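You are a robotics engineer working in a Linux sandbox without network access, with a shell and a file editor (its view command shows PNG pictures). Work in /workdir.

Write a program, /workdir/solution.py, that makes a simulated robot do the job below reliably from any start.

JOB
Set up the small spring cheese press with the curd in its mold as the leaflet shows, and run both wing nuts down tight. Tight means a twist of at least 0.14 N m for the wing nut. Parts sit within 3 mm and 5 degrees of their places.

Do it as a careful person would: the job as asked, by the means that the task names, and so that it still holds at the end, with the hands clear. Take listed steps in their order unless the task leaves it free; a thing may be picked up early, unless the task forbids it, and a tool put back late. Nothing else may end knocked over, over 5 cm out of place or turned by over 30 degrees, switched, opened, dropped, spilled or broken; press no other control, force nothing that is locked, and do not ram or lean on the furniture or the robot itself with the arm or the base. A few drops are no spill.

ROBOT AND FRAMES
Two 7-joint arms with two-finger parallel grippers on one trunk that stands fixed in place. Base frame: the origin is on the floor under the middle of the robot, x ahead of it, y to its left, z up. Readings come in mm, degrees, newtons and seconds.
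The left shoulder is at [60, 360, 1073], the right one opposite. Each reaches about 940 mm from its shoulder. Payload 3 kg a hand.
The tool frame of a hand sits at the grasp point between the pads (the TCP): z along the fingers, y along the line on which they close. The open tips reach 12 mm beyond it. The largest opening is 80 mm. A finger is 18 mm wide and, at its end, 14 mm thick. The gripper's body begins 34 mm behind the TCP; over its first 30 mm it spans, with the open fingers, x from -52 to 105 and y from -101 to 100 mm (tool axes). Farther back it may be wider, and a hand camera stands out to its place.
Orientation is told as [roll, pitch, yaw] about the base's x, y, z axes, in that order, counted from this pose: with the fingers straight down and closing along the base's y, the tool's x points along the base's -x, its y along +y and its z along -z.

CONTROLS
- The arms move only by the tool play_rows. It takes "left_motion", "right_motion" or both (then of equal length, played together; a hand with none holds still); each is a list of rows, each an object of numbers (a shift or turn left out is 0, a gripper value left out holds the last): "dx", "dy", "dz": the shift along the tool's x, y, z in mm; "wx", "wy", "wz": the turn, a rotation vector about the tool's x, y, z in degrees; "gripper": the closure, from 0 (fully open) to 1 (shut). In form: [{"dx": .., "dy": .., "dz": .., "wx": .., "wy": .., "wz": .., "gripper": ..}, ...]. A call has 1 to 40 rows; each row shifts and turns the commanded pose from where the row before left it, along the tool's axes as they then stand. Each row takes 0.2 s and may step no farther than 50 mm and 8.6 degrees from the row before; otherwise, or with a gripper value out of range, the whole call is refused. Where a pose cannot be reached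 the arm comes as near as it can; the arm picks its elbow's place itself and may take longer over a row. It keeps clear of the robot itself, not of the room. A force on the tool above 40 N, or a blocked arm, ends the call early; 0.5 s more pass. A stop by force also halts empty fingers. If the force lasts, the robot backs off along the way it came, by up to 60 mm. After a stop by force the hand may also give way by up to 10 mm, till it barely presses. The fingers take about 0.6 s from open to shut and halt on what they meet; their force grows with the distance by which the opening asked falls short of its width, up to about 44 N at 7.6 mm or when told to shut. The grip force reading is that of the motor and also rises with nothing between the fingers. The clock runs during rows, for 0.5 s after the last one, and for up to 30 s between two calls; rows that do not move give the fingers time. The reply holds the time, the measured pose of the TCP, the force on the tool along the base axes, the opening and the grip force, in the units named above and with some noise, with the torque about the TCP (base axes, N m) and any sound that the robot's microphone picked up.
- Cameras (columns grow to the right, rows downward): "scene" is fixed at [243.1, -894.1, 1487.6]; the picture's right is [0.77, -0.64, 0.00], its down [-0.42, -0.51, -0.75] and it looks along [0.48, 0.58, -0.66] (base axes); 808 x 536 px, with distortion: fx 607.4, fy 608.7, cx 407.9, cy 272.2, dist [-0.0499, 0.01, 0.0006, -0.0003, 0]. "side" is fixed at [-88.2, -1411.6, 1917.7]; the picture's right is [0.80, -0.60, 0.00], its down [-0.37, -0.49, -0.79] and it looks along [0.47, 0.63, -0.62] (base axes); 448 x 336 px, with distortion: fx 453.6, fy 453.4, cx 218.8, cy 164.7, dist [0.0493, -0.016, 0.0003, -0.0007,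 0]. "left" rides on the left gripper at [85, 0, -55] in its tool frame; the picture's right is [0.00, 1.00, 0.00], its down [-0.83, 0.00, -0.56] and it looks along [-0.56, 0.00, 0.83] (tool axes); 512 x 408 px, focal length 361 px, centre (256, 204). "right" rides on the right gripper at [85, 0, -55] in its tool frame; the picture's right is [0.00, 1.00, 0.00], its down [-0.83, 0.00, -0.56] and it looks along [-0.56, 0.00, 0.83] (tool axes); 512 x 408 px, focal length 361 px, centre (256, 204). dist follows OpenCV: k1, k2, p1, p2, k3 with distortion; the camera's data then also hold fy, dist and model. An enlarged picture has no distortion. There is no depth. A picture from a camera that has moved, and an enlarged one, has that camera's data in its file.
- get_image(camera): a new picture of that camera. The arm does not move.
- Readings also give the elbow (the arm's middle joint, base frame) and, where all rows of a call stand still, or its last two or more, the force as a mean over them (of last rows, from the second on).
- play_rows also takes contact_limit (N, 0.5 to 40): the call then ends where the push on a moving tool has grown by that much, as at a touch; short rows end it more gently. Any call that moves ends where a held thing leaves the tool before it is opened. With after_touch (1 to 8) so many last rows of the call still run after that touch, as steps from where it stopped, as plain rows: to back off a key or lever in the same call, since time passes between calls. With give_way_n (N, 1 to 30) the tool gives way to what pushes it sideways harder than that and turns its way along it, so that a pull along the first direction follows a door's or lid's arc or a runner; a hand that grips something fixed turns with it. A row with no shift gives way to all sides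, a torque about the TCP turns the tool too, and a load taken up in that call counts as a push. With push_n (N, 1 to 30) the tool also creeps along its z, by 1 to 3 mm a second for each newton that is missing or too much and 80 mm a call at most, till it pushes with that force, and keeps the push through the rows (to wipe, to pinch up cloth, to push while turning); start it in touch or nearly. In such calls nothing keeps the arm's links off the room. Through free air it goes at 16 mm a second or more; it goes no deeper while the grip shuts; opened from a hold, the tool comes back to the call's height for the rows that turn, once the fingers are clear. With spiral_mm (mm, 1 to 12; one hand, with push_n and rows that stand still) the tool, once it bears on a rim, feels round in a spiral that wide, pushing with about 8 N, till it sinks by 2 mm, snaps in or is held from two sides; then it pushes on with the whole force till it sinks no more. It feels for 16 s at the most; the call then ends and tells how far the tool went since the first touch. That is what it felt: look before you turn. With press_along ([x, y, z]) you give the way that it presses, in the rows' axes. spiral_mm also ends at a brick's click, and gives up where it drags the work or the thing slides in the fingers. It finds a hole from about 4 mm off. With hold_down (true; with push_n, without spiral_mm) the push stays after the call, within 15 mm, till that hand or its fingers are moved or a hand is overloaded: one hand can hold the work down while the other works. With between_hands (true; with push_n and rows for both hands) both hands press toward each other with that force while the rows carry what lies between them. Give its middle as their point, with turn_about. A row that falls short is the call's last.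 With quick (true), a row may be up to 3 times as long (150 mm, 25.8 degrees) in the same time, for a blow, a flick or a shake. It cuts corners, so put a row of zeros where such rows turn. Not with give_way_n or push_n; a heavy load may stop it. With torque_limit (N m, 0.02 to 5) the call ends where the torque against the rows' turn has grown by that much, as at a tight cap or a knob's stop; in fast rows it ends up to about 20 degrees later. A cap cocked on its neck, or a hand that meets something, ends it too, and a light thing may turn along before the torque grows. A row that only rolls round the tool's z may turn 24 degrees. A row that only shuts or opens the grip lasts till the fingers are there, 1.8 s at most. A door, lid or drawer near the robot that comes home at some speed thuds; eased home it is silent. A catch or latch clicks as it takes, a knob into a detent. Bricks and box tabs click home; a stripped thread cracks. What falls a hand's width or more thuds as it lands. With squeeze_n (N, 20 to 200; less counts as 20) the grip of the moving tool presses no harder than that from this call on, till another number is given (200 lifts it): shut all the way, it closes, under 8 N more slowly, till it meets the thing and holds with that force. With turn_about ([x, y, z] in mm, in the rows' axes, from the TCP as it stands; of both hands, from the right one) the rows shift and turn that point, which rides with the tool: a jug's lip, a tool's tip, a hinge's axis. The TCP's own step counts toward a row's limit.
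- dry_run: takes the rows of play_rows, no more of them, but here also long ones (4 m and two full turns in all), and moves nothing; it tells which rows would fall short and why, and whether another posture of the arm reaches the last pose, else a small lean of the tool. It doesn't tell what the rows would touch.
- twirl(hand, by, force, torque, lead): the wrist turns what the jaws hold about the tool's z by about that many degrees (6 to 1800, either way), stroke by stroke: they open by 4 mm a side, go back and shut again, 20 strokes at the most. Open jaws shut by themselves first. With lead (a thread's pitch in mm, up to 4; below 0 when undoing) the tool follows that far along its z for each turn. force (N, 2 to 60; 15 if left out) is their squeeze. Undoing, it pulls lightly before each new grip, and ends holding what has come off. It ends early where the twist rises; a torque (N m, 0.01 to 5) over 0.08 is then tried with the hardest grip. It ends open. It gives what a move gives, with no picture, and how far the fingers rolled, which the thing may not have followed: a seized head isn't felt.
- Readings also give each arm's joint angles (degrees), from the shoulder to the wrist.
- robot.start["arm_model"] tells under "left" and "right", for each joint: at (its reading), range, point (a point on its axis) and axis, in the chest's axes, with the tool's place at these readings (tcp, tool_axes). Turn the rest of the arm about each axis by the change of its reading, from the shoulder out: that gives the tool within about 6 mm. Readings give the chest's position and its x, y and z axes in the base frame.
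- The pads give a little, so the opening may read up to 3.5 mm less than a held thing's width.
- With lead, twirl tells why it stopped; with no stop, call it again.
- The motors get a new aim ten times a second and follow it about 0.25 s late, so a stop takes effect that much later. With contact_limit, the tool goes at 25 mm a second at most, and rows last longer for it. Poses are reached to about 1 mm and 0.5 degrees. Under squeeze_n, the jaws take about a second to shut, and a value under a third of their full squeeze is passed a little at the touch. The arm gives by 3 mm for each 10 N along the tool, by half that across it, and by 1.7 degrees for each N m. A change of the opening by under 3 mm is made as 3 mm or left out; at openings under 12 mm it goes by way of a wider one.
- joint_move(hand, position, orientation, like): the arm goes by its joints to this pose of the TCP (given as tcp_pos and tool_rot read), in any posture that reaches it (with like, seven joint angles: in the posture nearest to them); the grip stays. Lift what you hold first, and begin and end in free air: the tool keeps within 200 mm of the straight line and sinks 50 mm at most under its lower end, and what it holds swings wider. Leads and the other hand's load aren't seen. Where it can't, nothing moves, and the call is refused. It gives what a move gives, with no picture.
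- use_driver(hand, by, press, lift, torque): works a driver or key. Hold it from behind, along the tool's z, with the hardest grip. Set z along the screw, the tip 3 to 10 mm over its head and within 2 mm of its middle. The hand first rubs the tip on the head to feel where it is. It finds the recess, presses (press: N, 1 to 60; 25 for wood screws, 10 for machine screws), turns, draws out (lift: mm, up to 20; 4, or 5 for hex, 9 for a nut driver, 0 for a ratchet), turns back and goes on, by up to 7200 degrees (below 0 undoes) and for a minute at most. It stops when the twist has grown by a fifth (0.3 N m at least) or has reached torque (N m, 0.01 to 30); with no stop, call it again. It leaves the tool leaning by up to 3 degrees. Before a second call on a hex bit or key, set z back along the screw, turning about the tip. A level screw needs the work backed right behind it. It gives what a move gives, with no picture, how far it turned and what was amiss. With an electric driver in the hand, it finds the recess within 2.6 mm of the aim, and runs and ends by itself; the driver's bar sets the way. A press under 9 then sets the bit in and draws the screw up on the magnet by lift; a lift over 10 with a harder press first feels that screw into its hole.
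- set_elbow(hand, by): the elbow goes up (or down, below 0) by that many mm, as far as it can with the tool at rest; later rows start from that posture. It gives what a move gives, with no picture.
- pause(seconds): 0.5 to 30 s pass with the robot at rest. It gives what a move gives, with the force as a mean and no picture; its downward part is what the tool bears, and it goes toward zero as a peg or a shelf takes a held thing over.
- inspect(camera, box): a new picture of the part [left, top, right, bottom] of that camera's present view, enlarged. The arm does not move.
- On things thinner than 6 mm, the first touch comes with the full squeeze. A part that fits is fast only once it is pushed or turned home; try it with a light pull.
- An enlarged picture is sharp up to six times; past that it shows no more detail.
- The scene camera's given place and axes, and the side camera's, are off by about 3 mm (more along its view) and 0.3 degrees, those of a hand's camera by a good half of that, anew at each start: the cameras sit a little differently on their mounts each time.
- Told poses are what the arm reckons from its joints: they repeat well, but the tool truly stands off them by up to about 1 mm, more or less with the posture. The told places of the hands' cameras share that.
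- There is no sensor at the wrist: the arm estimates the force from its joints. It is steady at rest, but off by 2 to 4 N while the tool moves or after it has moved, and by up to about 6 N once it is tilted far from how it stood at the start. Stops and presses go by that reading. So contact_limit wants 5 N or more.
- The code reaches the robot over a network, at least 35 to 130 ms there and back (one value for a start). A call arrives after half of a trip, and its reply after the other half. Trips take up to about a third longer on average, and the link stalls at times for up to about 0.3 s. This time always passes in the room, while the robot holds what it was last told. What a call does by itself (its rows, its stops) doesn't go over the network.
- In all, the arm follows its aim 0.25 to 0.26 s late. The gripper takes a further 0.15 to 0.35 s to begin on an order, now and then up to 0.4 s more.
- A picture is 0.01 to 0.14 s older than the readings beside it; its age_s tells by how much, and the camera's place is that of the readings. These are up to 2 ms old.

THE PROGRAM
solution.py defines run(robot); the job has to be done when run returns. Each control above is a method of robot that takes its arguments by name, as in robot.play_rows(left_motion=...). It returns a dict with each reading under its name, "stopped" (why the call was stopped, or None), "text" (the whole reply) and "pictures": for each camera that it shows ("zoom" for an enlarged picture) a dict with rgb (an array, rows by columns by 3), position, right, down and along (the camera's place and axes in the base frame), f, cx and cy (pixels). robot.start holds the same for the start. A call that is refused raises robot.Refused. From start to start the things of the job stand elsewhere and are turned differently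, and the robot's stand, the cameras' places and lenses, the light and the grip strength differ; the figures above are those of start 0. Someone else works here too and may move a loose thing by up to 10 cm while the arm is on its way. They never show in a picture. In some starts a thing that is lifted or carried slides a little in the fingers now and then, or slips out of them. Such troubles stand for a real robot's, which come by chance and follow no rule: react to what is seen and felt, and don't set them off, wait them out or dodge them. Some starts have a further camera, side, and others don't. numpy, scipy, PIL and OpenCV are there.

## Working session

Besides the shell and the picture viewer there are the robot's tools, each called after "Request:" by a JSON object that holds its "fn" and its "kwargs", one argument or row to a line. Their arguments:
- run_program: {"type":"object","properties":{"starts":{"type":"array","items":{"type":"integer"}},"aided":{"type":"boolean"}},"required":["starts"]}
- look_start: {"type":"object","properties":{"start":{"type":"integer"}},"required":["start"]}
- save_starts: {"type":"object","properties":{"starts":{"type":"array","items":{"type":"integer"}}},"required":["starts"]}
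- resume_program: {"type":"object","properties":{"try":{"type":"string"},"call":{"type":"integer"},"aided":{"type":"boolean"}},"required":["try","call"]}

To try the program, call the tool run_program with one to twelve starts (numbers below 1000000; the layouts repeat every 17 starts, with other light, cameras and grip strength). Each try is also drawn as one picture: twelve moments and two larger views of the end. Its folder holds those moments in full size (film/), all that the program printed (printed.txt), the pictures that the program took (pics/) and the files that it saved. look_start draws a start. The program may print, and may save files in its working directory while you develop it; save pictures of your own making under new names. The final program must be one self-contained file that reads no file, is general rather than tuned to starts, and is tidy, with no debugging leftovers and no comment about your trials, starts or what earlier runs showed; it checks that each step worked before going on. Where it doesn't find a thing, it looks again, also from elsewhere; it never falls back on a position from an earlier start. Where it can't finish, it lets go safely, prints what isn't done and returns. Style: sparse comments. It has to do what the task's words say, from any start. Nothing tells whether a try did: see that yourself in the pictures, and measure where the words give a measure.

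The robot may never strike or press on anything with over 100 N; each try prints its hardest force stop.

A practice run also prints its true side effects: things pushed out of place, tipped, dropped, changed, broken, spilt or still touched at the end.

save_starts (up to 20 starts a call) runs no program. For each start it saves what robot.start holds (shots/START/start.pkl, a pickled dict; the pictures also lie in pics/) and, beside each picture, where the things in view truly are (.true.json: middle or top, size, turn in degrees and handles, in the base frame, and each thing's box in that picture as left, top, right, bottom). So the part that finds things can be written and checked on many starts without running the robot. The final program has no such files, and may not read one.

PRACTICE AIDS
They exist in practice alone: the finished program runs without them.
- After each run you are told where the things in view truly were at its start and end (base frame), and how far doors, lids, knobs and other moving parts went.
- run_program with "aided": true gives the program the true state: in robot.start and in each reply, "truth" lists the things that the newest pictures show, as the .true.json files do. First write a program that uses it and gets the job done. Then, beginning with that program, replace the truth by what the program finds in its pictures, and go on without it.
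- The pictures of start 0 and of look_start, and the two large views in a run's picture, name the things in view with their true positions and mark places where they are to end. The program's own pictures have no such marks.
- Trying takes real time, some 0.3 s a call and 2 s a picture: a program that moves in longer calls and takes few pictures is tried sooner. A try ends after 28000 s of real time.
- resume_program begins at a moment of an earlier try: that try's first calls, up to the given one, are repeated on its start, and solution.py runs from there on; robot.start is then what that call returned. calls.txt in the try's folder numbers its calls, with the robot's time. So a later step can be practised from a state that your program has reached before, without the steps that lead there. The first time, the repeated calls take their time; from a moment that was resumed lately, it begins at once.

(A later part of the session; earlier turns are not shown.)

```bash
cd /workdir; cat src/e_find.py src/f_plan.py
```

```text
# ---------------------------------------------------------------- finding things

def likeness(kind, tones):
    mean, spread = COLOURS[kind]
    return np.exp(-0.5 * (((tones - np.float32(mean)) / np.float32(spread)) ** 2).sum(-1))


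def colour_overlap(kind, T, views):
    """How well the patch of a kind's colour matches the outline of the thing."""
    if kind not in COLOURS:
        return 1.0
    shape, back = SHAPES[kind], inverse(T)
    middle = apply(T, shape.middle)
    grid = np.stack(np.meshgrid(*2 * [np.linspace(-1.25, 1.25, 28)]), -1).reshape(-1, 2) * shape.radius
    both, either = 0.0, 1e-6
    for view in views:
        points = middle + grid @ view.camera[:3, :2].T
        pixels = view.project(points)
        keep = view.inside(pixels) & ~view.covered(points)
        if keep.any():
            beyond = points[keep] + 2 * shape.radius * unit(points[keep] - view.eye)
            inside = shape.hides(apply(back, beyond), apply(back, view.eye), 0.0)
            coloured = np.minimum(likeness(kind, sample(view.tones, pixels[keep][None])[0]) / 0.15, 1)
            both, either = both + np.minimum(inside, coloured).sum(), either + np.maximum(inside, coloured).sum()
    return both / either


def distance_inside(mask):
    return cv2.distanceTransform(mask.astype(np.uint8), cv2.DIST_L2, 5)


def look_up(grid, origin, points):
    x, y = np.moveaxis(points[..., :2] - origin + 0.5, -1, 0).astype(int)
    return grid[np.clip(y, 0, grid.shape[0] - 1), np.clip(x, 0, grid.shape[1] - 1)]


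class Mosaic:
    """Plumb views laid together on level planes, one cell to the mm."""

    def __init__(self, views):
        self.views = views
        eyes = np.array([v.eye[:2] for v in views])
        self.origin = eyes.min(0) - 170
        self.size = (eyes.max(0) + 170 - self.origin).astype(int)
        self.trust = [self.weights(v) for v in views]
        self.layers = {}

    @staticmethod
    def weights(view):
        pixels = np.stack(np.meshgrid(*(np.arange(4, n, 8) for n in view.size)), -1)
        clear = ~view.covered(view.on_level(pixels.reshape(-1, 2), view.eye[2] - 300), 4.0).reshape(pixels.shape[:2])
        weight = clear * np.exp(-((pixels - view.centre) ** 2).sum(-1) / (0.42 * view.f) ** 2)
        weight[[0, -1]] = weight[:, [0, -1]] = 0
        return cv2.resize(weight.astype(np.float32), tuple(view.size))

    def flatten(self, view, image, z, cell=1):
        corners = np.float32([[0, 0], [1, 0], [1, 1], [0, 1]]) * view.size
        target = (view.on_level(corners, z)[:, :2] - self.origin) / cell
        H = cv2.getPerspectiveTransform(np.float32(corners), np.float32(target))
        return cv2.warpPerspective(image, H, tuple(self.size // cell))

    def layer(self, z):
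        """Mean colours and mean edge directions (as doubled angles) at a height."""
        z = round(z)
        if z not in self.layers:
            total, weights, ones = 0.0, 0.005, np.ones(3, np.float32)
            for view, trust in zip(self.views, self.trust):
                tones, weight = self.flatten(view, view.tones, z), self.flatten(view, trust, z)[..., None]
                gx, gy = (cv2.Sobel(cv2.GaussianBlur(tones, (0, 0), 0.8), cv2.CV_32F, d, 1 - d) for d in (1, 0))
                power = (gx * gx + gy * gy) @ ones + 0.08
                edges = [(gx * gx - gy * gy) @ ones / power, 2 * gx * gy @ ones / power]
                total, weights = total + weight * np.dstack([tones] + edges), weights + weight
            self.layers[z] = total / weights
        return self.layers[z]

    def sharpest_level(self, levels):
        """The height at which the views agree best."""
        details = [cv2.GaussianBlur(v.tones[..., 0], (0, 0), 1.5) - cv2.GaussianBlur(v.tones[..., 0], (0, 0), 5)
                   for v in self.views]
        details = [np.tanh(d / 0.02) * np.sqrt(t) for d, t in zip(details, self.trust)]

        def agreement(z):
            flat = np.array([self.flatten(v, d, z, 3) for v, d in zip(self.views, details)])
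            return (flat.sum(0) ** 2).sum() / (flat ** 2).sum()
        return max(levels, key=agreement)

    def table_top(self, table):
        """How far each cell lies inside the wooden top, clear of floor, leaflet and cloth."""
        tones = cv2.blur(self.layer(table + BOARD)[..., :3], (5, 5))
        wood = (np.abs(tones) < [0.75, 0.2, 0.24]).all(-1) & (tones @ [-1, 3, 0] < 0.65) & tones.any(-1)
        wood = np.pad(cv2.medianBlur(wood.astype(np.uint8), 15), 60)
        closed = (distance_inside(distance_inside(wood == 0) < 55) > 55).astype(np.uint8)
        cv2.floodFill(closed, None, (0, 0), 2)
        top = (closed != 2)[60:-60, 60:-60].astype(np.uint8)
        cold = cv2.medianBlur(((tones[..., 1] < -0.2) | (tones[..., 2] < -0.2)).astype(np.uint8), 7)
        for patch in cv2.findContours(cold, cv2.RETR_EXTERNAL, cv2.CHAIN_APPROX_SIMPLE)[0]:
            if patch[:, 0, 0].max() > self.size[0] - 12 and len(patch) > 20:
                cv2.fillConvexPoly(top, cv2.convexHull(patch), 0)
        return distance_inside(top)

    def by_colour(self, kind, z):
        like = np.clip(likeness(kind, self.layer(z)[..., :3]) / 0.3 - 0.4, 0, 1)
        size = SHAPES[kind].radius
        return cv2.GaussianBlur(like, (0, 0), size / 2) - cv2.GaussianBlur(like, (0, 0), size * 1.2)

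    def by_edges(self, kind, z, yaw):
        shape = SHAPES[kind]
        cell = 1 + int(shape.radius / 45)
        edges = cv2.resize(self.layer(z)[..., 3:], None, fx=1 / cell, fy=1 / cell, interpolation=cv2.INTER_AREA)
        points, tangents = shape.edges(2000 * UP)
        top = np.abs(points[:, 2] - RIMS[kind][0]) < 2
        points, tangents = (a[top] @ turn(UP, yaw).T for a in (points, tangents))
        half = int(np.abs(points[:, :2]).max() / cell) + 3
        kernel = np.zeros((2 * half + 1, 2 * half + 1, 2), np.float32)
        doubled = 2 * np.arctan2(tangents[:, 0], -tangents[:, 1])
        x, y = np.round(points[:, :2] / cell + half).astype(int).T
        np.add.at(kernel, (y, x), np.c_[np.cos(doubled), np.sin(doubled)] / len(points))
        kernel = cv2.GaussianBlur(kernel, (0, 0), 0.6)
        match = sum(cv2.filter2D(edges[..., i], -1, kernel[..., i], borderType=cv2.BORDER_CONSTANT) for i in (0, 1))
        return cv2.resize(match, tuple(self.size))

    def spots(self, kind, table):
        """The likely places for a kind of thing, best first: point, turn, the floor if that is told, and strength."""
        shape = SHAPES[kind]
        rim, floors = RIMS.get(kind, (0, []))
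        yaws = [0] if shape.round else range(-180, 0, 3)
        maps = [((self.by_edges(kind, table + floor + rim, yaw), table + floor + rim, yaw, table + floor)
                 for floor in floors for yaw in yaws)]
        if kind in COLOURS:
            z = table + 6 + 0.6 * shape.height
            maps.append([(self.by_colour(kind, z), z, 0, None)])
        gap = int(min(0.8 * shape.radius, 40))
        peaks = []
        for strength, z, yaw, floor in itertools.chain(*maps):
            highest = strength == cv2.dilate(strength, np.ones((gap, gap), np.uint8))
            for y, x in np.argwhere(highest & (strength > 0.1)):
                peaks.append((-strength[y, x], np.r_[self.origin + [x, y], z], yaw, floor))
        kept = []
        for strength, point, yaw, floor in sorted(peaks, key=lambda p: p[0]):
            if all(length((point - other)[:2]) > gap for other in kept):
                kept.append(point)
                yield point, yaw, floor, -strength


def colour_middle(kind, point, views):
    """The middle of the patch of a kind's colour near a point."""
    reach = 1.6 * SHAPES[kind].radius
    cells = point + np.stack(np.meshgrid(*2 * [np.linspace(-reach, reach, 41)], [0]), -1).reshape(-1, 3)
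    like = np.mean([np.clip(likeness(kind, sample(v.tones, v.project(cells)[None])[0]) / 0.3 - 0.4, 0, 1) for v in views], axis=0)
    for _ in range(4):
        weight = like ** 2 * np.exp(-((cells - point) ** 2).sum(1) / (0.8 * reach) ** 2) + 1e-6
        point = weight @ cells / weight.sum()
    return point


def resting_poses(kind, point, floors, yaw=0.0):
    """The ways in which a thing may rest with its middle over a point."""
    shape = SHAPES[kind]
    for tilt, floor in itertools.product(LEANS.get(kind, [0]), floors):
        if kind not in LEANS or (shape.round and tilt % 180 == 0):
            yaws = [yaw]
        else:
            yaws = range(0, 360 if tilt % 180 else 180, 30 if tilt > 45 or not shape.round else 60)
        for R in (turn(UP, y) @ turn([1, 0, 0], tilt) for y in yaws):
            position = np.r_[point[:2], 0] - R @ shape.middle
            position[2] = floor - (shape.corners @ R.T)[:, 2].min() if tilt else floor
            yield pose(position, R)


def identify(kind, starts, views):
    """The best pose of a thing from several guesses, and how well the pictures bear it out."""
    def merit(fit):
        return max(fit.gain, 0.01) * colour_overlap(kind, fit.pose, views) * (1.15 if lean(fit.pose) < 45 else 1)
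    pixel = min(v.depth(starts[0][:3, 3]) / v.f for v in views)
    scales = [s for s in (3.0, 2.0, 1.2, 0.7, 0.4, 0.25) if s > 0.6 * pixel]
    best = best_fit([Fit(SHAPES[kind], T, views, (8, 8, 3, 8, 8, 12)) for T in starts], scales, merit)
    return best.pose, best.score * colour_overlap(kind, best.pose, views) ** 0.5


class Terrain:
    """The height of everything on the table, one cell to the mm."""

    def __init__(self, origin, ground, things):
        tops = np.zeros_like(ground)
        for corners in sorted((apply(t.pose, s.corners) for t in things for s in t.shape.solids), key=lambda c: c[:, 2].max()):
            outline = cv2.convexHull(np.int32(16 * (corners[:, :2] - origin)))
            cv2.fillConvexPoly(tops, outline, float(corners[:, 2].max()), shift=4)
        self.origin, self.maps = origin, {0: np.maximum(tops, ground)}

    def height(self, points, margin=0):
        """The greatest height within a margin of each point."""
        if margin not in self.maps:
            square = round(0.41 * margin)
            grown = cv2.dilate(self.maps[0], np.ones((2 * square + 1,) * 2, np.uint8))
            self.maps[margin] = cv2.dilate(grown, cv2.getStructuringElement(cv2.MORPH_CROSS, (3, 3)), iterations=margin - square)
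        return look_up(self.maps[margin], self.origin, points)

    def gap(self, points, margin):
        return (points[..., 2] - self.height(points, margin)).min(-1)

    def headroom(self, arm, tools, widths, margin=0):
        """How far each tool pose could sink before the hand or the arm met something."""
        tips, links = np.vstack([fingers(round(w)).skin(4) for w in widths]), arm.links(tools)
        return np.min([self.gap(apply_all(tools, tips), 2 + margin), self.gap(apply_all(tools, PALM.skin(12)), 7 + margin) - 2,
                       self.gap(links, 35) - 58, self.gap(links, 60) - 30], axis=0)


class Scene:
    """What is known to stand on the table."""

    def __init__(self, mosaic):
        self.things, self.reserved = [], []
        self.table = float(mosaic.sharpest_level(range(650, 850, 3))) - BOARD
        self.origin, self.top = mosaic.origin, mosaic.table_top(self.table)
        # The leaflet and whatever else lies beyond the bare top count as a steep bank.
        behind = np.arange(self.top.shape[1]) > np.argwhere(self.top > 0)[:, 1].mean()
        self.bank = np.float32(np.minimum(2.5 * distance_inside(self.top == 0), 200) * behind)

    def inland(self, points):
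        return look_up(self.top, self.origin, points)

    def all(self, kind):
        return [t for t in self.things if t.kind == kind]

    def loose(self, kind):
        return [t for t in self.all(kind) if not t.placed]

    @property
    def base(self):
        return self.all('base')[0]

    def rod(self, index):
        return Thing('rod', self.base.pose @ pose([*RODS[index], ROD_TOP]))

    def move_press(self, move):
        for thing in self.things:
            if thing.placed or thing.kind == 'base':
                thing.pose = move @ thing.pose

    def terrain(self, without=(), also=()):
        return Terrain(self.origin, self.bank + np.float32(self.table), [t for t in self.things if t not in without] + list(also))

    def covers(self, point, without=()):
        return [(t.shape, t.pose, -0.8) for t in self.things
                if t not in without and length(t.middle - point) < t.shape.radius + 90]

    def floors(self, point, spread):
        """The heights of what lies under and round a point."""
        column = np.r_[point[:2], self.table] + np.vstack([np.zeros((1, 3)), ring(spread, 0, count=8)[0]])
        heights = np.full(len(column), self.table)
        for thing in self.things:
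            if thing.kind in PLATFORMS:
                top = thing.pose[2, 3] + RIMS[thing.kind][0]
                heights[thing.distance(column + (top - 6 - self.table) * UP) < 0] = top
        return heights

    def candidates(self, kind, mosaic, count):
        """Poses and scores of things of a kind that are not known yet, best first."""
        shape = SHAPES[kind]
        free = (spot for spot in mosaic.spots(kind, self.table)
                if self.inland(spot[0]) > 6 and not any(t.claims(kind, spot[0]) for t in self.things))
        found = []
        for point, yaw, floor, strength in itertools.islice(free, count):
            views = sorted((v for v in mosaic.views if v.sees(point)), key=lambda v: length((v.eye - point)[:2]))
            if views:
                floors = [floor] if floor else np.unique(self.floors(point, 0.6 * shape.radius))
                T, score = identify(kind, list(resting_poses(kind, point, floors, yaw)), views[:3 if shape.radius < 60 else 5])
                found.append((score * strength, T, score))
        return [f[1:] for f in sorted(found, key=lambda f: -f[0])]


# ---------------------------------------------------------------- planning

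ALL_ROUND = tuple(range(0, 360, 15))

# The turns at which the jaws may close on each thing, and its holds: the point pinched, the width there, its depth on the pads.
HOLDS = {'base': ((90, 270), [((0, y, ROD_TOP - 13), 8, 3) for y in (-75, 75)]),
         'dish': (ALL_ROUND, [((0, y, z), 2, 7) for z in (17, 20) for y in (-47, 47)]),
         'mold': (ALL_ROUND, [((0, 0, z), 58.5, 3) for z in (48, 32)]),
         'curd': (ALL_ROUND, [((0, 0, z), 49.5, 6) for z in (34, 22)]),
         'follower': (ALL_ROUND, [((0, 0, 26), 16, 6), ((0, 0, 7), 50.7, 6)]),
         'pusher': (ALL_ROUND, [((0, 0, z), 47, 3) for z in (20, 15)]),
         'bar': ((0, 180), [((x, 0, 7.5), 32, 5.5) for x in (0, -15, 15)]),
         'cup': (ALL_ROUND, [((0, 0, 6), 25, 7)]),
         'spring': (ALL_ROUND, [((0, 0, z), 16.6, 5) for z in (20, 14)]),
         'washer': (ALL_ROUND, [((0, 0, 1.25), 25, 8.5)]),
         'nut': ((90, 270), [((0, 0, 13), 38.5, 5)])}
# Things that lie may also be taken by their ends: the middle between these, the width there and the depth on the pads.
ENDS = {'mold': (30, 60, 0), 'curd': (21, 42, 0), 'pusher': (15, 30, 0), 'cup': (5.5, 11, 4), 'spring': (14, 28, 5), 'nut': (7.2, 14.4, 5)}

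Grasp = collections.namedtuple('Grasp', 'cost arm tool width opening')
Release = collections.namedtuple('Release', 'cost tool fall final')
# Poses where a thing is to go, their costs, how far it may be let fall there, and from what height it comes down.
Goal = collections.namedtuple('Goal', 'poses costs fall rise')


def spun(T, angles):
    return T @ np.array([pose(R=turn(UP, a)) for a in angles])


def plumb_strain(arm, points):
    return arm.strain(shifted(spun(pose(R=tool_axes(0)), (0, 120, 240)), points[..., None, :])).min(-1)


@functools.lru_cache(None)
def ways_to_hold(kind):
    """Tool poses in the frame of a thing, with the widths held and their costs."""
    spins, holds = HOLDS[kind]
    holds = [(spun(pose(), spins) @ pose(pinch), width, depth, 0.3 * rank) for rank, (pinch, width, depth) in enumerate(holds)]
    if kind in ENDS:
        middle, width, depth = ENDS[kind]
        holds.append((np.array([pose(middle * UP, turn([1, 0, 0], a)) for a in (-90, 90)]), width, depth, 1.5))
    skin, ways = SHAPES[kind].skin(3), []
    for (frames, width, depth, cost), pitch in itertools.product(holds, range(-180, 180, 4)):
        tools = frames @ pose(R=tool_axes(0, pitch)) @ pose([0, 0, -depth])
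        points = apply(inverse(tools[0]), skin)
        if PALM.distance(points).min() > 3 and fingers(round(width + 14)).distance(points).min() > 1:
            ways.append((tools, width, cost))
    return ways


def squared_up(thing):
    """A thing's pose, turned about its own axis so that level jaws are among the ways to hold it."""
    T, axis = thing.pose, thing.pose[:3, 2]
    if 10 < lean(T) < 170 and (thing.shape.round or 50 < lean(T) < 130):
        level = unit(np.cross(UP, axis))
        level *= 1 if level @ T[:3, 0] > 0 else -1
        if thing.shape.round or between(level, T[:3, 0]) < 30:
            return pose(T[:3, 3], np.c_[level, np.cross(axis, level), axis])
    return T


class Planner:
    """Chooses how to take a thing and where to let it go; doubt shuffles the choices after a failure."""

    def __init__(self, scene, arms, thing, goal, doubt=0.0):
        self.scene, self.arms, self.thing, self.goal, self.doubt = scene, arms, thing, goal, doubt
        self.terrain = scene.terrain(without=[thing])
        self.ends = [T[:3, 3] for T in (goal.poses[:1] if goal else [t.pose for t in scene.reserved])]
        self.random = np.random.default_rng(int(100 * doubt))

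    def jitter(self, costs):
        return costs + self.doubt * self.random.random(np.shape(costs))

    def grasps(self, arm):
        frame, found = squared_up(self.thing), []
        for tools, width, cost in ways_to_hold(self.thing.kind):
            tools = frame @ tools
            tools = tools[(slant(tools) < 55) & (np.abs(tools[:, 2, 1]) < 0.4)]
            costs = cost + arm.strain(tools) + (slant(tools) / 45) ** 2 + (tools[:, 2, 1] / 0.25) ** 2 + apart(tools, arm.tool) / 200
            tools, costs = tools[np.isfinite(costs)], self.jitter(costs[np.isfinite(costs)])
            options = []
            for spare in (14, 7) if len(tools) else ():
                widths = [width, min(width + spare, FULLY_OPEN)]
                lift = np.maximum(0.8 - self.terrain.headroom(arm, tools, widths), 0)
                cramped = self.terrain.headroom(arm, tools, widths, 3) + lift < 0
                total = np.where(lift < 4.2, costs + 0.06 * lift ** 2 + cramped + (spare < 10), np.inf)
                i = total.argmin()
                options.append(Grasp(total[i], arm, raised(tools[i], lift[i]), *widths))
            found += sorted((g for g in options if np.isfinite(g.cost)), key=lambda g: g.cost)[:1]
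        return found

    def release(self, arm, load, width, goal, final):
        """The best of a goal's poses for a thing that sits in the hand as load does."""
        tools = goal.poses @ inverse(load)
        costs = goal.costs + np.maximum(arm.strain(tools), arm.strain(raised(tools, goal.rise))) + (slant(tools) / 40) ** 2
        if final and self.thing.kind == 'nut':
            costs = costs + np.abs(arm.posture(tools)[2] - 90) / 30 + np.where(slant(tools) > 5, np.inf, 0)
        costs = np.where(slant(tools) < 66, self.jitter(costs), np.inf)
        order = np.argsort(costs)[:np.isfinite(costs).sum()]
        best = Release(np.inf, None, 0, final)
        for chunk in np.array_split(order[:1500], 1 + min(len(order), 1500) // 100):
            if not len(chunk) or costs[chunk[0]] > best.cost:
                break
            widths = [width, min(width + 8, FULLY_OPEN)]
            fall = np.maximum(0.8 - self.terrain.headroom(arm, tools[chunk], widths), 0)
            cramped = self.terrain.headroom(arm, tools[chunk], widths, 3) + fall < 0
            total = np.where(fall <= goal.fall, costs[chunk] + fall / goal.fall + 0.5 * cramped, np.inf)
            i = total.argmin()
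            if total[i] < best.cost:
                best = Release(total[i], tools[chunk[i]], fall[i], final)
        return best

    def spots(self):
        """Flat, free places on the table and the boards, with their costs."""
        terrain, size = self.scene.terrain([self.thing], self.scene.reserved), self.thing.shape.radius
        rows, columns = self.scene.top.shape
        points = np.stack(np.meshgrid(np.arange(0, columns, 20), np.arange(0, rows, 20), [0.0]), -1).reshape(-1, 3)
        points[:, :2] += self.scene.origin
        points[:, 2] = terrain.height(points)
        lowest = terrain.height(points[:, None] + ring(size + 8, 0, count=12)[0]).min(1)
        good = ((self.scene.inland(points) > size + 35) & (terrain.height(points, int(size + 14)) < lowest + 1.5)
                & (points[:, 2] < self.scene.table + BOARD + 2))
        points = points[good]
        costs = (sum(np.linalg.norm(points - p, axis=1) for p in [self.thing.middle] + self.ends) / 400 + np.maximum(1 - self.scene.inland(points) / 110, 0) * 3
                 + (terrain.height(points, 70) > points[:, 2] + 20) + (terrain.height(points, 110) > points[:, 2] + 90))
        costs += np.min([self.onward(points, 0, 0), self.onward(points, 180, 0)], axis=0).clip(0, 4)
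        order = np.argsort(self.jitter(costs))[:60]
        return points[order], costs[order]

    def onward(self, points, yaw, tilt, terrain=None):
        """The cost of gripping again at these points: upright by an arm that reaches the goal, else by any."""
        tools = shifted(pose(R=tool_axes(yaw, tilt)), points + 17 * UP)
        costs = []
        for arm in self.arms:
            onward = 0 if tilt else sum(plumb_strain(arm, end) for end in self.ends)
            blocked = terrain.headroom(arm, tools, [self.thing.shape.radius * 2 + 10]) < 0 if terrain else False
            costs.append(np.where(blocked, np.inf, arm.strain(tools) + onward))
        return np.min(costs, axis=0)

    @functools.lru_cache(None)
    def next_grips(self, rest):
        """For each turn and spot, the cost of the next grip on a thing left upright or lying."""
        terrain = self.scene.terrain([self.thing], self.scene.reserved)
        first, second = ([self.onward(self.spots[0], yaw + flip, tilt if rest else 0, terrain) for yaw in ALL_ROUND]
                         for flip, tilt in ((0, 46), (180, -30)))
        return np.minimum(first, second)

    def rests(self, load, rest):
        """Poses for setting a held thing down, upright or lying, to take it afresh."""
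        shape = self.thing.shape
        topples = np.degrees(np.arctan2(FEET.get(self.thing.kind, shape.radius), shape.height / 2))
        turned = {tilt: pose(R=tool_axes(0, tilt)) @ load for tilt in range(-32, 52, 4)}
        misses = {tilt: np.hypot(lean(T) - rest, 0 if shape.round else 0.6 * (between(T[:3, 0], UP) - 90)) for tilt, T in turned.items()}
        tilts = sorted((t for t in misses if misses[t] < (25 if rest else 0.55 * min(topples, 45))),
                       key=lambda t: (misses[t] / 12) ** 2 + (t / 45) ** 2)[:4]
        poses, costs = [np.zeros((0, 4, 4))], [np.zeros(0)]
        for tilt, yaw in itertools.product(tilts, ALL_ROUND):
            R = tool_axes(yaw, tilt) @ load[:3, :3]
            origin = np.r_[-(R @ shape.middle)[:2], 0.3 - (shape.corners @ R.T)[:, 2].min()]
            poses.append(shifted(pose(origin, R), self.spots[0]))
            next_yaw = bearing(R[:, 2]) if rest else yaw
            costs.append(self.spots[1] + self.next_grips(rest)[round(next_yaw / 15) % 24] + (misses[tilt] / 14) ** 2)
        return Goal(np.concatenate(poses), np.concatenate(costs), 2.0, 50)

    def stages(self):
        """Straight to the goal, else stood up on the way, else laid down the better way round."""
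        if self.goal:
            yield 0, lambda load: self.goal
        if self.thing.kind != 'base':
            yield 5, lambda load: self.rests(load, 0)
            yield 11, lambda load: self.rests(load, 90)

    def onward_from(self, grasps, loads):
        best = np.inf, None, None
        for (toll, goal), (grasp, load) in itertools.product(self.stages(), list(zip(grasps, loads))):
            if toll + grasp.cost < best[0]:
                release = self.release(grasp.arm, load, grasp.width, goal(load), toll == 0)
                if toll + grasp.cost + release.cost < best[0]:
                    best = toll + grasp.cost + release.cost, grasp, release
        return best[1:]

    def grasp(self):
        grasps = sorted((g for arm in self.arms for g in self.grasps(arm)), key=lambda g: g.cost)
        return self.onward_from(grasps, [inverse(g.tool) @ self.thing.pose for g in grasps])[0]

    def let_go(self, arm):
        return self.onward_from([Grasp(0, arm, arm.tool, arm.width, 0)], [arm.load])[1]


def in_the_way(scene, arms, site):
    """The small things that would lie under the base at a site, or too close to its rods to be taken."""
    for thing in scene.things:
        gap = site.distance(apply(thing.pose, thing.shape.corners)).min()
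        if thing.shape.radius < 30 and gap < 150:
            planner = Planner(scene, arms, thing, None)
            planner.terrain = scene.terrain([scene.base, thing], [site])
            if gap < 22 or (thing.kind == 'nut' and lean(thing.pose) > 20) or min((g.cost for arm in arms for g in planner.grasps(arm)), default=9) > 3:
                yield thing


def sites(scene, arms):
    """Poses for the base where the arms can work on it from straight above, with their costs."""
    base = scene.base
    small = [t for t in scene.things if t.shape.radius < 30]
    terrain, cluttered = scene.terrain([base] + small), scene.terrain([base])
    xs, ys = (np.arange(0, n, 10) + o for n, o in zip(scene.top.shape[::-1], scene.origin))
    middles = np.stack(np.meshgrid(xs, ys, [scene.table]), -1).reshape(-1, 3)
    poses = np.concatenate([shifted(pose(R=turn(UP, yaw)), middles[scene.inland(middles) > 70]) for yaw in range(0, 180, 15)])
    poses = np.concatenate([poses, base.pose[None]])
    footprint = apply_all(poses, np.stack(np.meshgrid(np.linspace(-100, 100, 14), np.linspace(-62, 62, 9), [0]), -1).reshape(-1, 3))
    free = (terrain.height(footprint, 8).max(1) < scene.table + 3) & (scene.inland(footprint).min(1) > 22)
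    poses, footprint = poses[free], footprint[free]
    points = apply_all(poses, np.array([(*RODS[0], ROD_TOP), (*RODS[1], ROD_TOP), (0, 0, 60)]))
    strains = np.array([plumb_strain(arm, points) for arm in arms])
    costs = (2 * strains.sum(-1).min(0) + np.minimum(strains[..., :2].min(-1), 2).sum(0) + np.minimum(strains[..., 2], 2).sum(0)
             + 1.5 * (cluttered.height(footprint, 25).max(1) > terrain.height(footprint, 25).max(1) + 1)
             + np.maximum(1 - scene.inland(footprint).min(1) / 50, 0) + np.linalg.norm(poses[:, :3, 3] - base.pose[:3, 3], axis=1) / 400)
    return poses, costs
```

```bash
cd /workdir; cat src/g_look.py src/h_work.py src/i_job.py
```

```text
# ---------------------------------------------------------------- moving and looking

PARKING = {'left': (450, 450, 1080), 'right': (450, -450, 1080)}
SURVEY = {'left': (-30, 110, 250), 'right': (-170, -320, -470, -620)}
SURVEY_ROWS, SURVEY_HEIGHT = (670, 850), 1100
SURE, SEEN = 0.33, 0.25


class Lost(Trouble):
    """A thing is not where it was."""

    def __init__(self, thing):
        super().__init__(f'the {thing.kind} is not where it was')
        self.thing = thing


class Looker:
    """Moves the two hands over the table, one at a time, and keeps track of the things on it."""

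    def __init__(self, robot):
        self.robot, self.scene = robot, None
        self.arms = [Arm(robot, side) for side in ('left', 'right')]

    def park(self, arm):
        if length(arm.aim[:3, 3] - PARKING[arm.side]) > 10:
            self.go(arm, pose(PARKING[arm.side], tool_axes(0)))

    def travel(self, arm, goal):
        for other in self.arms:
            if other is not arm:
                self.park(other)
        self.go(arm, goal)

    def headroom(self, arm, tools, margin):
        terrain = self.scene.terrain(without=[arm.held])
        room = terrain.headroom(arm, tools, [arm.width], margin)
        if arm.held:
            room = np.minimum(room, terrain.gap(apply_all(tools @ arm.load, arm.held.shape.skin(8)), margin + 2))
        return room

    def over(self, arm, goals):
        """A way through the goals that rises over whatever stands between them."""
        if not self.scene:
            return goals
        line = np.array(arm.track(goals, 12, 5))
        room = self.headroom(arm, line, 10)
        if room.min() > 12:
            return goals
        level = (line[:, 2, 3] - room).max() + 18
        return [raised(T, max(level - T[2, 3], 0)) for T in [arm.aim] + goals] + goals[-1:]

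    def go(self, arm, goal):
        easy = pose(np.r_[arm.shoulder[:2] + 620 * unit((goal[:3, 3] - arm.shoulder)[:2]), goal[2, 3] + 60], tool_axes(twist(goal)))
        for goals in ([goal], [easy, goal], [pose(PARKING[arm.side], tool_axes(0)), goal]):
            way = self.over(arm, goals)
            if np.isfinite(arm.strain(np.array(arm.track(way, 40, 15)[3:-1] or way))).all() and arm.reaches(way):
                break
        else:
            way = self.over(arm, [goal])
            if not arm.reaches(way):
                arm.raise_elbow()
                raise Trouble('the arm finds no way there')
        arm.move(*way)
        arm.raise_elbow()

    def survey(self, near=None, shift=(0, 0)):
        """Plumb views of the whole table, or of the part near a point."""
        views = []
        for arm in self.arms:
            ys, (front, back) = SURVEY[arm.side], SURVEY_ROWS
            eyes = np.array([(front, y, SURVEY_HEIGHT) for y in ys] + [(back, y, SURVEY_HEIGHT) for y in ys[::-1]]) + np.r_[shift, 0]
            marks = []
            for eye in (e for e in eyes if near is None or length((e - near)[:2]) < 230):
                tools = np.array([pose(eye - R @ CAMERA[:3, 3], R) for R in (tool_axes(yaw, PLUMB_TILT) for yaw in ALL_ROUND)])
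                self.travel(arm, tools[(3 * arm.strain(tools) + np.abs(arm.posture(tools)[2] - arm.posture(arm.tool)[2]) / 180).argmin()])
                if not self.scene and len(marks) < 6:
                    marks += [arm.view(apply(arm.tool, [9, side * 48, 2]), 20) for side in (-1, 1)]
                views.append((arm, arm.view(), arm.mount))
            if marks:
                arm.calibrate(marks)
        for arm, view, mount in views:
            view.shift(view.camera[:3, :3] @ CAMERA[:3, :3].T @ (arm.mount - mount))
        return Mosaic([view for _, view, _ in views])

    def vantages(self, arm, thing, turns, covers):
        """The cost and the two tool poses, alike in their turn, that show a thing best from either side."""
        spots = np.array([(u * d, v * d, d) for d in np.add((100, 135, 185, 255), 1.2 * thing.shape.radius)
                          for u in (-0.36, -0.2, 0, 0.2, 0.36) for v in (-0.3, -0.1, 0.1)])
        tools = np.array([shifted(pose(thing.middle, R), -apply(CAMERA, spots) @ R.T) for R in turns])
        costs = arm.strain(tools) + spots[:, 2] / 130 + np.abs(spots[:, 1] / spots[:, 2] + 0.1)
        ok = np.isfinite(costs)
        costs[ok] += np.where(self.headroom(arm, tools[ok], 8) < 10, np.inf, 0)
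        aside = np.outer((1, -1), 3 * spots[:, 0] / spots[:, 2])
        turning = apart(tools[:, 0], arm.tool) / 150
        best = np.inf, []
        for i in np.argsort((costs[:, None] + aside).min(-1).sum(-1) + turning)[:3]:
            for j in np.flatnonzero(np.isfinite(costs[i])):
                sight = arm.sight(tools[i, j], covers)
                whole = thing.shape.edges(apply(inverse(thing.pose), sight.eye))[0]
                costs[i, j] += 5 * (1 - len(sight.outline(thing.shape, thing.pose)[0]) / len(whole)) ** 1.5
            total = (costs[i] + aside).min(-1).sum() + turning[i]
            if total < best[0]:
                best = total, sorted(tools[i, (costs[i] + aside).argmin(-1)], key=lambda T: length((T - arm.tool)[:3, 3]))
        return best

    def picture(self, arm, thing):
        return arm.view(thing.middle, 1.15 * thing.shape.radius + 12, self.scene.covers(thing.middle, [thing, arm.held]))

    def examine(self, thing, arm=None, axes=None):
        """Two close pictures of a thing, by the given arm and with its tool's axes as given if that can be."""
        covers = self.scene.covers(thing.middle, [thing] + [a.held for a in self.arms])
        cost, tools = self.vantages(arm, thing, [axes], covers) if arm else (np.inf, [])
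        if cost > 8:
            turns = [tool_axes(yaw, tilt) for yaw in ALL_ROUND[::2] for tilt in (15, PLUMB_TILT)]
            for other in [arm] if arm else self.arms:
                found = self.vantages(other, thing, turns, covers)
                extra = 2 + length((thing.middle - other.tool[:3, 3])[:2]) / 300
                if found[0] + extra < cost:
                    cost, tools, arm = found[0] + extra, found[1], other
        if not tools:
            raise Trouble(f'no hand can look at the {thing.kind}')
        views = []
        for tool in tools:
            self.travel(arm, tool)
            views.append(self.picture(arm, thing))
        return views

    def recognise(self, thing, views):
        """Finds in close pictures how a loose thing rests."""
        kind, middle = thing.kind, thing.middle
        starts = [shifted(thing.pose, (x, y, 0)) for x, y in itertools.product((0, -7, 7), repeat=2)]
        if kind in LEANS:
            point = colour_middle(kind, middle, views) if kind in COLOURS else middle
            starts += resting_poses(kind, point, np.unique(self.scene.floors(point, 0.6 * thing.shape.radius)))
        T, score = identify(kind, starts, views)
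        if score < SEEN:
            raise Lost(thing)
        if kind == 'base':
            self.scene.move_press(T @ inverse(thing.pose))
        thing.pose = T

    def take_stock(self, mosaic, kind):
        """Adds the things of a kind that show in a survey, and tells whether all are known now."""
        missing = STOCK[kind] - len(self.scene.all(kind))
        for T, score in self.scene.candidates(kind, mosaic, missing + 3):
            thing = Thing(kind, T)
            if missing and not any(t.claims(kind, thing.middle) for t in self.scene.things):
                self.scene.things.append(thing)
                try:
                    if score < SURE or kind in ('nut', 'spring'):
                        self.recognise(thing, self.examine(thing))
                    missing -= 1
                except Trouble:
                    self.scene.things.remove(thing)
        return not missing

    def search(self, kind, near=None):
        for where in ([{'near': near}] if near is not None else []) + [{}, {'shift': (-60, 70)}, {'shift': (25, -70)}]:
            if self.take_stock(self.survey(**where), kind):
                return
        raise Trouble(f'no {kind} is to be found')

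    def look_round(self):
        mosaic = self.survey()
        self.scene = Scene(mosaic)
        for kind in STOCK:
            self.take_stock(mosaic, kind)
            if kind in PLATFORMS and self.scene.all(kind):
                self.scene.table = float(np.mean([t.pose[2, 3] for t in self.scene.things]))


# ---------------------------------------------------------------- handling the parts

# What leads each part into place; the heights over the table of its foot there and where it is first led; how far it may fall.
Seat = collections.namedtuple('Seat', 'guide foot mouth fall')
SEATS = {'dish': Seat('base', RECESS, SLAB, 1.5), 'mold': Seat('dish', 18, 27, 2), 'curd': Seat('mold', 18, 78, 38),
         'follower': Seat('mold', 60, 78, 6), 'pusher': Seat('follower', 72, 92, 6), 'bar': Seat('rod', 102, ROD_TOP, 8),
         'cup': Seat('rod', 116, ROD_TOP, 25), 'spring': Seat('rod', 118, ROD_TOP, 6), 'washer': Seat('rod', 146, ROD_TOP, 5),
         'nut': Seat('rod', ROD_TOP - 2, ROD_TOP, 1)}
SOFT_SQUEEZE = 1.6
TRIES = 9


class Handler(Looker):
    """Picks things up and puts them down."""

    def carrier(self):
        return next((arm for arm in self.arms if arm.held), None)

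    def feel(self, arm):
        """Finds how the held thing sits between the pads."""
        thing = arm.held
        near = apply(arm.load, thing.shape.middle) if thing.shape.radius < 45 else np.array([0, 0, 10.0])
        view = arm.view(apply(arm.tool, near), min(1.15 * thing.shape.radius + 8, 70), past_load=False)
        axes, T = arm.tool[:3, :3], arm.tool @ arm.load
        starts = [shifted(rotated(T, turn(axes[:, 1], pitch), arm.tool[:3, 3]), axes @ (x, 0, z))
                  for pitch, x, z in itertools.product((0, -15, 15), (0, -4, 4), (0, -4, 4, 9))]
        fits = [Fit(thing.shape, start, [view], (2, 0.4, 2, 3, 6, 3), axes=axes) for start in starts]
        stayed = fits[0].refine(1.0, 0.6, 0.4, 0.25)
        slid = best_fit(fits[1:], (2.0, 1.2, 0.7, 0.4, 0.25))
        fit = slid if slid.gain > 1.15 * stayed.gain + 0.2 else stayed
        self.fit = fit, stayed, slid, view
        if fit.score < SEEN:
            raise Trouble(f'the {thing.kind} does not show in the hand')
        arm.load = inverse(arm.tool) @ fit.pose

    def take(self, thing, goal, doubt):
        grasp = None
        for _ in range(3):
            before, grasp = grasp, Planner(self.scene, self.arms, thing, goal(), doubt).grasp()
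            if before and grasp and grasp.arm is before.arm and apart(grasp.tool, before.tool) < 20:
                break
            views = self.examine(thing, grasp.arm, grasp.tool[:3, :3]) if grasp else self.examine(thing)
            self.recognise(thing, views)
        if not grasp:
            raise Trouble(f'no hand can take the {thing.kind} where it lies')
        arm, seen = grasp.arm, thing.pose
        clear = np.clip(apply(seen, thing.shape.corners)[:, 2].max() - grasp.tool[2, 3] + 20, 12, 45)
        self.travel(arm, raised(grasp.tool, clear + 25))
        if thing.kind != 'base':
            self.confirm(thing, views + [self.picture(arm, thing)])
        tool = shifted(grasp.tool, thing.middle - apply(seen, thing.shape.middle))
        arm.grip(grasp.opening)
        arm.settle(raised(tool, clear))
        if not arm.lower(tool[2, 3]) and arm.tool[2, 3] > tool[2, 3] + 2.5:
            raise Trouble(f'the fingers met something on the way to the {thing.kind}')
        arm.grip(grasp.width - SOFT_SQUEEZE if thing.kind == 'curd' else 0)
        if not -4.5 < arm.width - grasp.width < 2.5:
            arm.grip(grasp.opening)
            raise Trouble(f'the jaws did not close on the {thing.kind} as they should')
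        arm.held, arm.load = thing, inverse(arm.tool) @ thing.pose
        arm.load[1, 3] -= (inverse(arm.tool) @ tool)[1, 3]
        arm.move(raised(arm.aim, 8 if thing.kind == 'base' else 25))
        if thing.kind != 'base':
            self.feel(arm)

    def confirm(self, thing, views):
        """Refines a pose with a last picture that must still show the thing there."""
        fit = Fit(thing.shape, thing.pose, views, (3, 3, 3, 4, 4, 4)).refine(0.7, 0.4, 0.25)
        if Fit(thing.shape, fit.pose, views[-1:], (1, 1, 0.5, 1, 1, 1)).refine(0.4, 0.25).score < 0.5 * fit.score:
            raise Lost(thing)
        thing.pose = fit.pose

    def line_up(self, arm, goal, doubt):
        """Holds a thing just over the place where it is to be let go."""
        for _ in range(3):
            release = Planner(self.scene, self.arms, arm.held, goal, doubt).let_go(arm)
            if not release:
                raise Trouble(f'there is no way to put the {arm.held.kind} down')
            place, rise = release.tool @ arm.load, goal.rise if release.final else 20
            self.travel(arm, raised(release.tool, rise))
            if arm.held.kind != 'base':
                self.feel(arm)
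            tool = place @ inverse(arm.load)
            if apart(tool, release.tool) < 4 and length((tool - release.tool)[:3, 3]) < 3:
                arm.settle(raised(tool, rise - 8))
                return release._replace(tool=tool)
        raise Trouble(f'the {arm.held.kind} keeps sliding in the fingers')

    def let_go(self, arm, rest=None):
        thing = arm.held
        thing.pose = arm.tool @ arm.load if rest is None else rest
        arm.held = None
        arm.grip(min(arm.width + 9, FULLY_OPEN))
        arm.move(raised(arm.aim, np.clip(apply(thing.pose, thing.shape.corners)[:, 2].max() - arm.tool[2, 3] + 30, 25, 70)))
        arm.grip(FULLY_OPEN)
        return thing

    def find_rod(self, arm, index, axes):
        rod = self.scene.rod(index)
        return self.find_guide(arm, rod, axes)

    def find_guide(self, arm, guide, axes):
        """Looks at the part that leads the next one, and moves what is known of the press to match."""
        views = self.examine(guide, arm, axes)
        starts = [shifted(guide.pose, (x, y, 0)) for x, y in itertools.product((0, -5, 5), repeat=2)]
        fit = best_fit([Fit(guide.shape, T, views, (4, 4, 1.5, 0.5, 0.5, 2)) for T in starts], (2.0, 1.2, 0.7, 0.4, 0.25))
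        self.fit = fit, views
        if fit.score < SEEN:
            raise Lost(self.scene.base)
        return (fit.pose - guide.pose)[:3, 3]

    def find_seat(self, arm, kind, rod, axes):
        scene, guide = self.scene, SEATS[kind].guide
        if kind == 'bar':
            tips = np.array([scene.rod(i).pose[:3, 3] for i in (0, 1)])
            found = tips + [self.find_guide(arm, scene.rod(i), axes) for i in (0, 1)]
            if abs(length(found[1] - found[0]) - length(tips[1] - tips[0])) > 2:
                raise Lost(scene.base)
            turned = turn(UP, bearing(found[1] - found[0]) - bearing(tips[1] - tips[0]))
            scene.move_press(shifted(rotated(pose(), turned, tips.mean(0)), (found - tips).mean(0)))
        else:
            scene.move_press(pose(self.find_guide(arm, scene.rod(rod) if guide == 'rod' else scene.all(guide)[0], axes)))

    def seat(self, kind, rod):
        """The pose in which a part belongs on the press as it stands now."""
        base, seat = self.scene.base.pose, SEATS[kind]
        if seat.guide != 'rod':
            over = self.scene.all(seat.guide)[0].pose[:2, 3]
        else:
            over = (base if rod is None else self.scene.rod(rod).pose)[:2, 3]
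        return pose(np.r_[over, base[2, 3] + seat.foot], turn(UP, bearing(base[:3, 0])))

    def seat_goal(self, kind, rod):
        seat = SEATS[kind]
        poses = spun(self.seat(kind, rod), (0, 180) if kind == 'bar' else ALL_ROUND)
        return Goal(poses, np.zeros(len(poses)), seat.fall, seat.mouth - seat.foot + 12)

    def is_seated(self, thing, rod):
        place = self.seat(thing.kind, rod)
        return length((thing.pose - place)[:2, 3]) < 2.8 and abs(thing.pose[2, 3] - place[2, 3]) < 2.5 and lean(thing.pose) < 4.5

    def insert(self, arm, release, rod):
        kind = arm.held.kind
        seat, bottom = SEATS[kind], release.tool[2, 3] + release.fall
        for level in sorted({max(release.tool[2, 3] + seat.mouth - seat.foot - 4, bottom), bottom}, reverse=True):
            if not arm.lower(level, 8 if level > bottom else 4) and arm.tool[2, 3] > bottom + 2.5:
                raise Trouble(f'the {kind} does not go in')
        thing = self.let_go(arm, release.tool @ arm.load)
        self.recognise(thing, self.examine(thing, arm, arm.aim[:3, :3]))
        if not self.is_seated(thing, rod):
            raise Trouble(f'the {kind} does not sit right')
        thing.placed = True

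    def set_down(self, arm, release):
        arm.lower(release.tool[2, 3] + release.fall)
        thing = self.let_go(arm)
        self.recognise(thing, self.examine(thing, arm, arm.aim[:3, :3]))

    def recover(self, trouble):
        print(f'trying again: {trouble}')
        for arm in self.arms:
            arm.aim = arm.tool
            if arm.held:
                try:
                    if arm.held.kind != 'base' or arm.width < 4:
                        self.feel(arm)
                except Trouble:
                    lost = arm.held
                    lost.pose = arm.tool @ arm.load
                    lost.pose[2, 3] = self.scene.floors(lost.middle, 0)[0]
                    arm.held, trouble = None, Lost(lost)
            if self.headroom(arm, arm.aim, 5) < 15:
                arm.move(raised(arm.aim, 20 - self.headroom(arm, arm.aim, 0).clip(-70, 0)))
            if not arm.held:
                arm.grip(FULLY_OPEN)
        if isinstance(trouble, Lost):
            self.find_again(trouble.thing)

    def find_again(self, thing):
        was = thing.pose
        self.scene.things.remove(thing)
        self.search(thing.kind, thing.middle)
        if thing.kind == 'base':
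            found = self.scene.base.pose
            found = min(spun(found, (0, 180)), key=lambda T: apart(T, was))
            self.scene.base.pose = was
            self.scene.move_press(found @ inverse(was))

    def persist(self, step):
        """Repeats a step, told how many tries have failed, until it reports that it is done."""
        failures = 0
        while True:
            try:
                if step(0.6 * failures):
                    return
            except Trouble as trouble:
                failures += 1
                if failures >= TRIES:
                    raise
                self.recover(trouble)
            failures += 0.25


# ---------------------------------------------------------------- the job

class Assembler(Handler):
    def install(self, kind, rod=None):
        def step(doubt):
            if not self.carrier():
                if len(self.scene.all(kind)) < STOCK[kind] and not self.scene.loose(kind):
                    self.search(kind)
                side = 0 if rod is None else np.sign(self.scene.rod(rod).pose[1, 3] - self.scene.rod(1 - rod).pose[1, 3])
                thing = max(self.scene.loose(kind), key=lambda t: side * t.pose[1, 3])
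                self.take(thing, lambda: self.seat_goal(kind, rod), doubt)
            arm = self.carrier()
            release = Planner(self.scene, self.arms, arm.held, self.seat_goal(kind, rod), doubt).let_go(arm)
            if release and release.final:
                self.find_seat(arm, kind, rod, release.tool[:3, :3])
            release = self.line_up(arm, self.seat_goal(kind, rod), doubt)
            if not release.final:
                return self.set_down(arm, release)
            (self.start_nut if kind == 'nut' else self.insert)(arm, release, rod)
            return True
        self.persist(step)

    def bring_base(self):
        """Draws the base to where the arms reach all of it, clearing that place first."""
        scene = self.scene

        def step(doubt):
            arm = self.carrier()
            if not arm:
                poses, costs = sites(scene, self.arms)
                site = Thing('base', poses[costs.argmin()])
                if length((site.pose - scene.base.pose)[:2, 3]) < 25 and costs[-1] < costs.min() + 0.7 and apart(poses[-1], scene.base.pose) < 0.1:
                    scene.reserved = []
                    return True
                scene.reserved = [site]
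                thing = next(in_the_way(scene, self.arms, site), None)
                self.take(*((thing, lambda: None) if thing else (scene.base, goal)), doubt)
                arm = self.carrier()
            self.set_down(arm, self.line_up(arm, goal() if arm.held.kind == 'base' else None, doubt))

        def goal():
            return Goal(spun(scene.reserved[0].pose, (0, 180)), np.zeros(2), 1.0, 16)
        self.persist(step)
```

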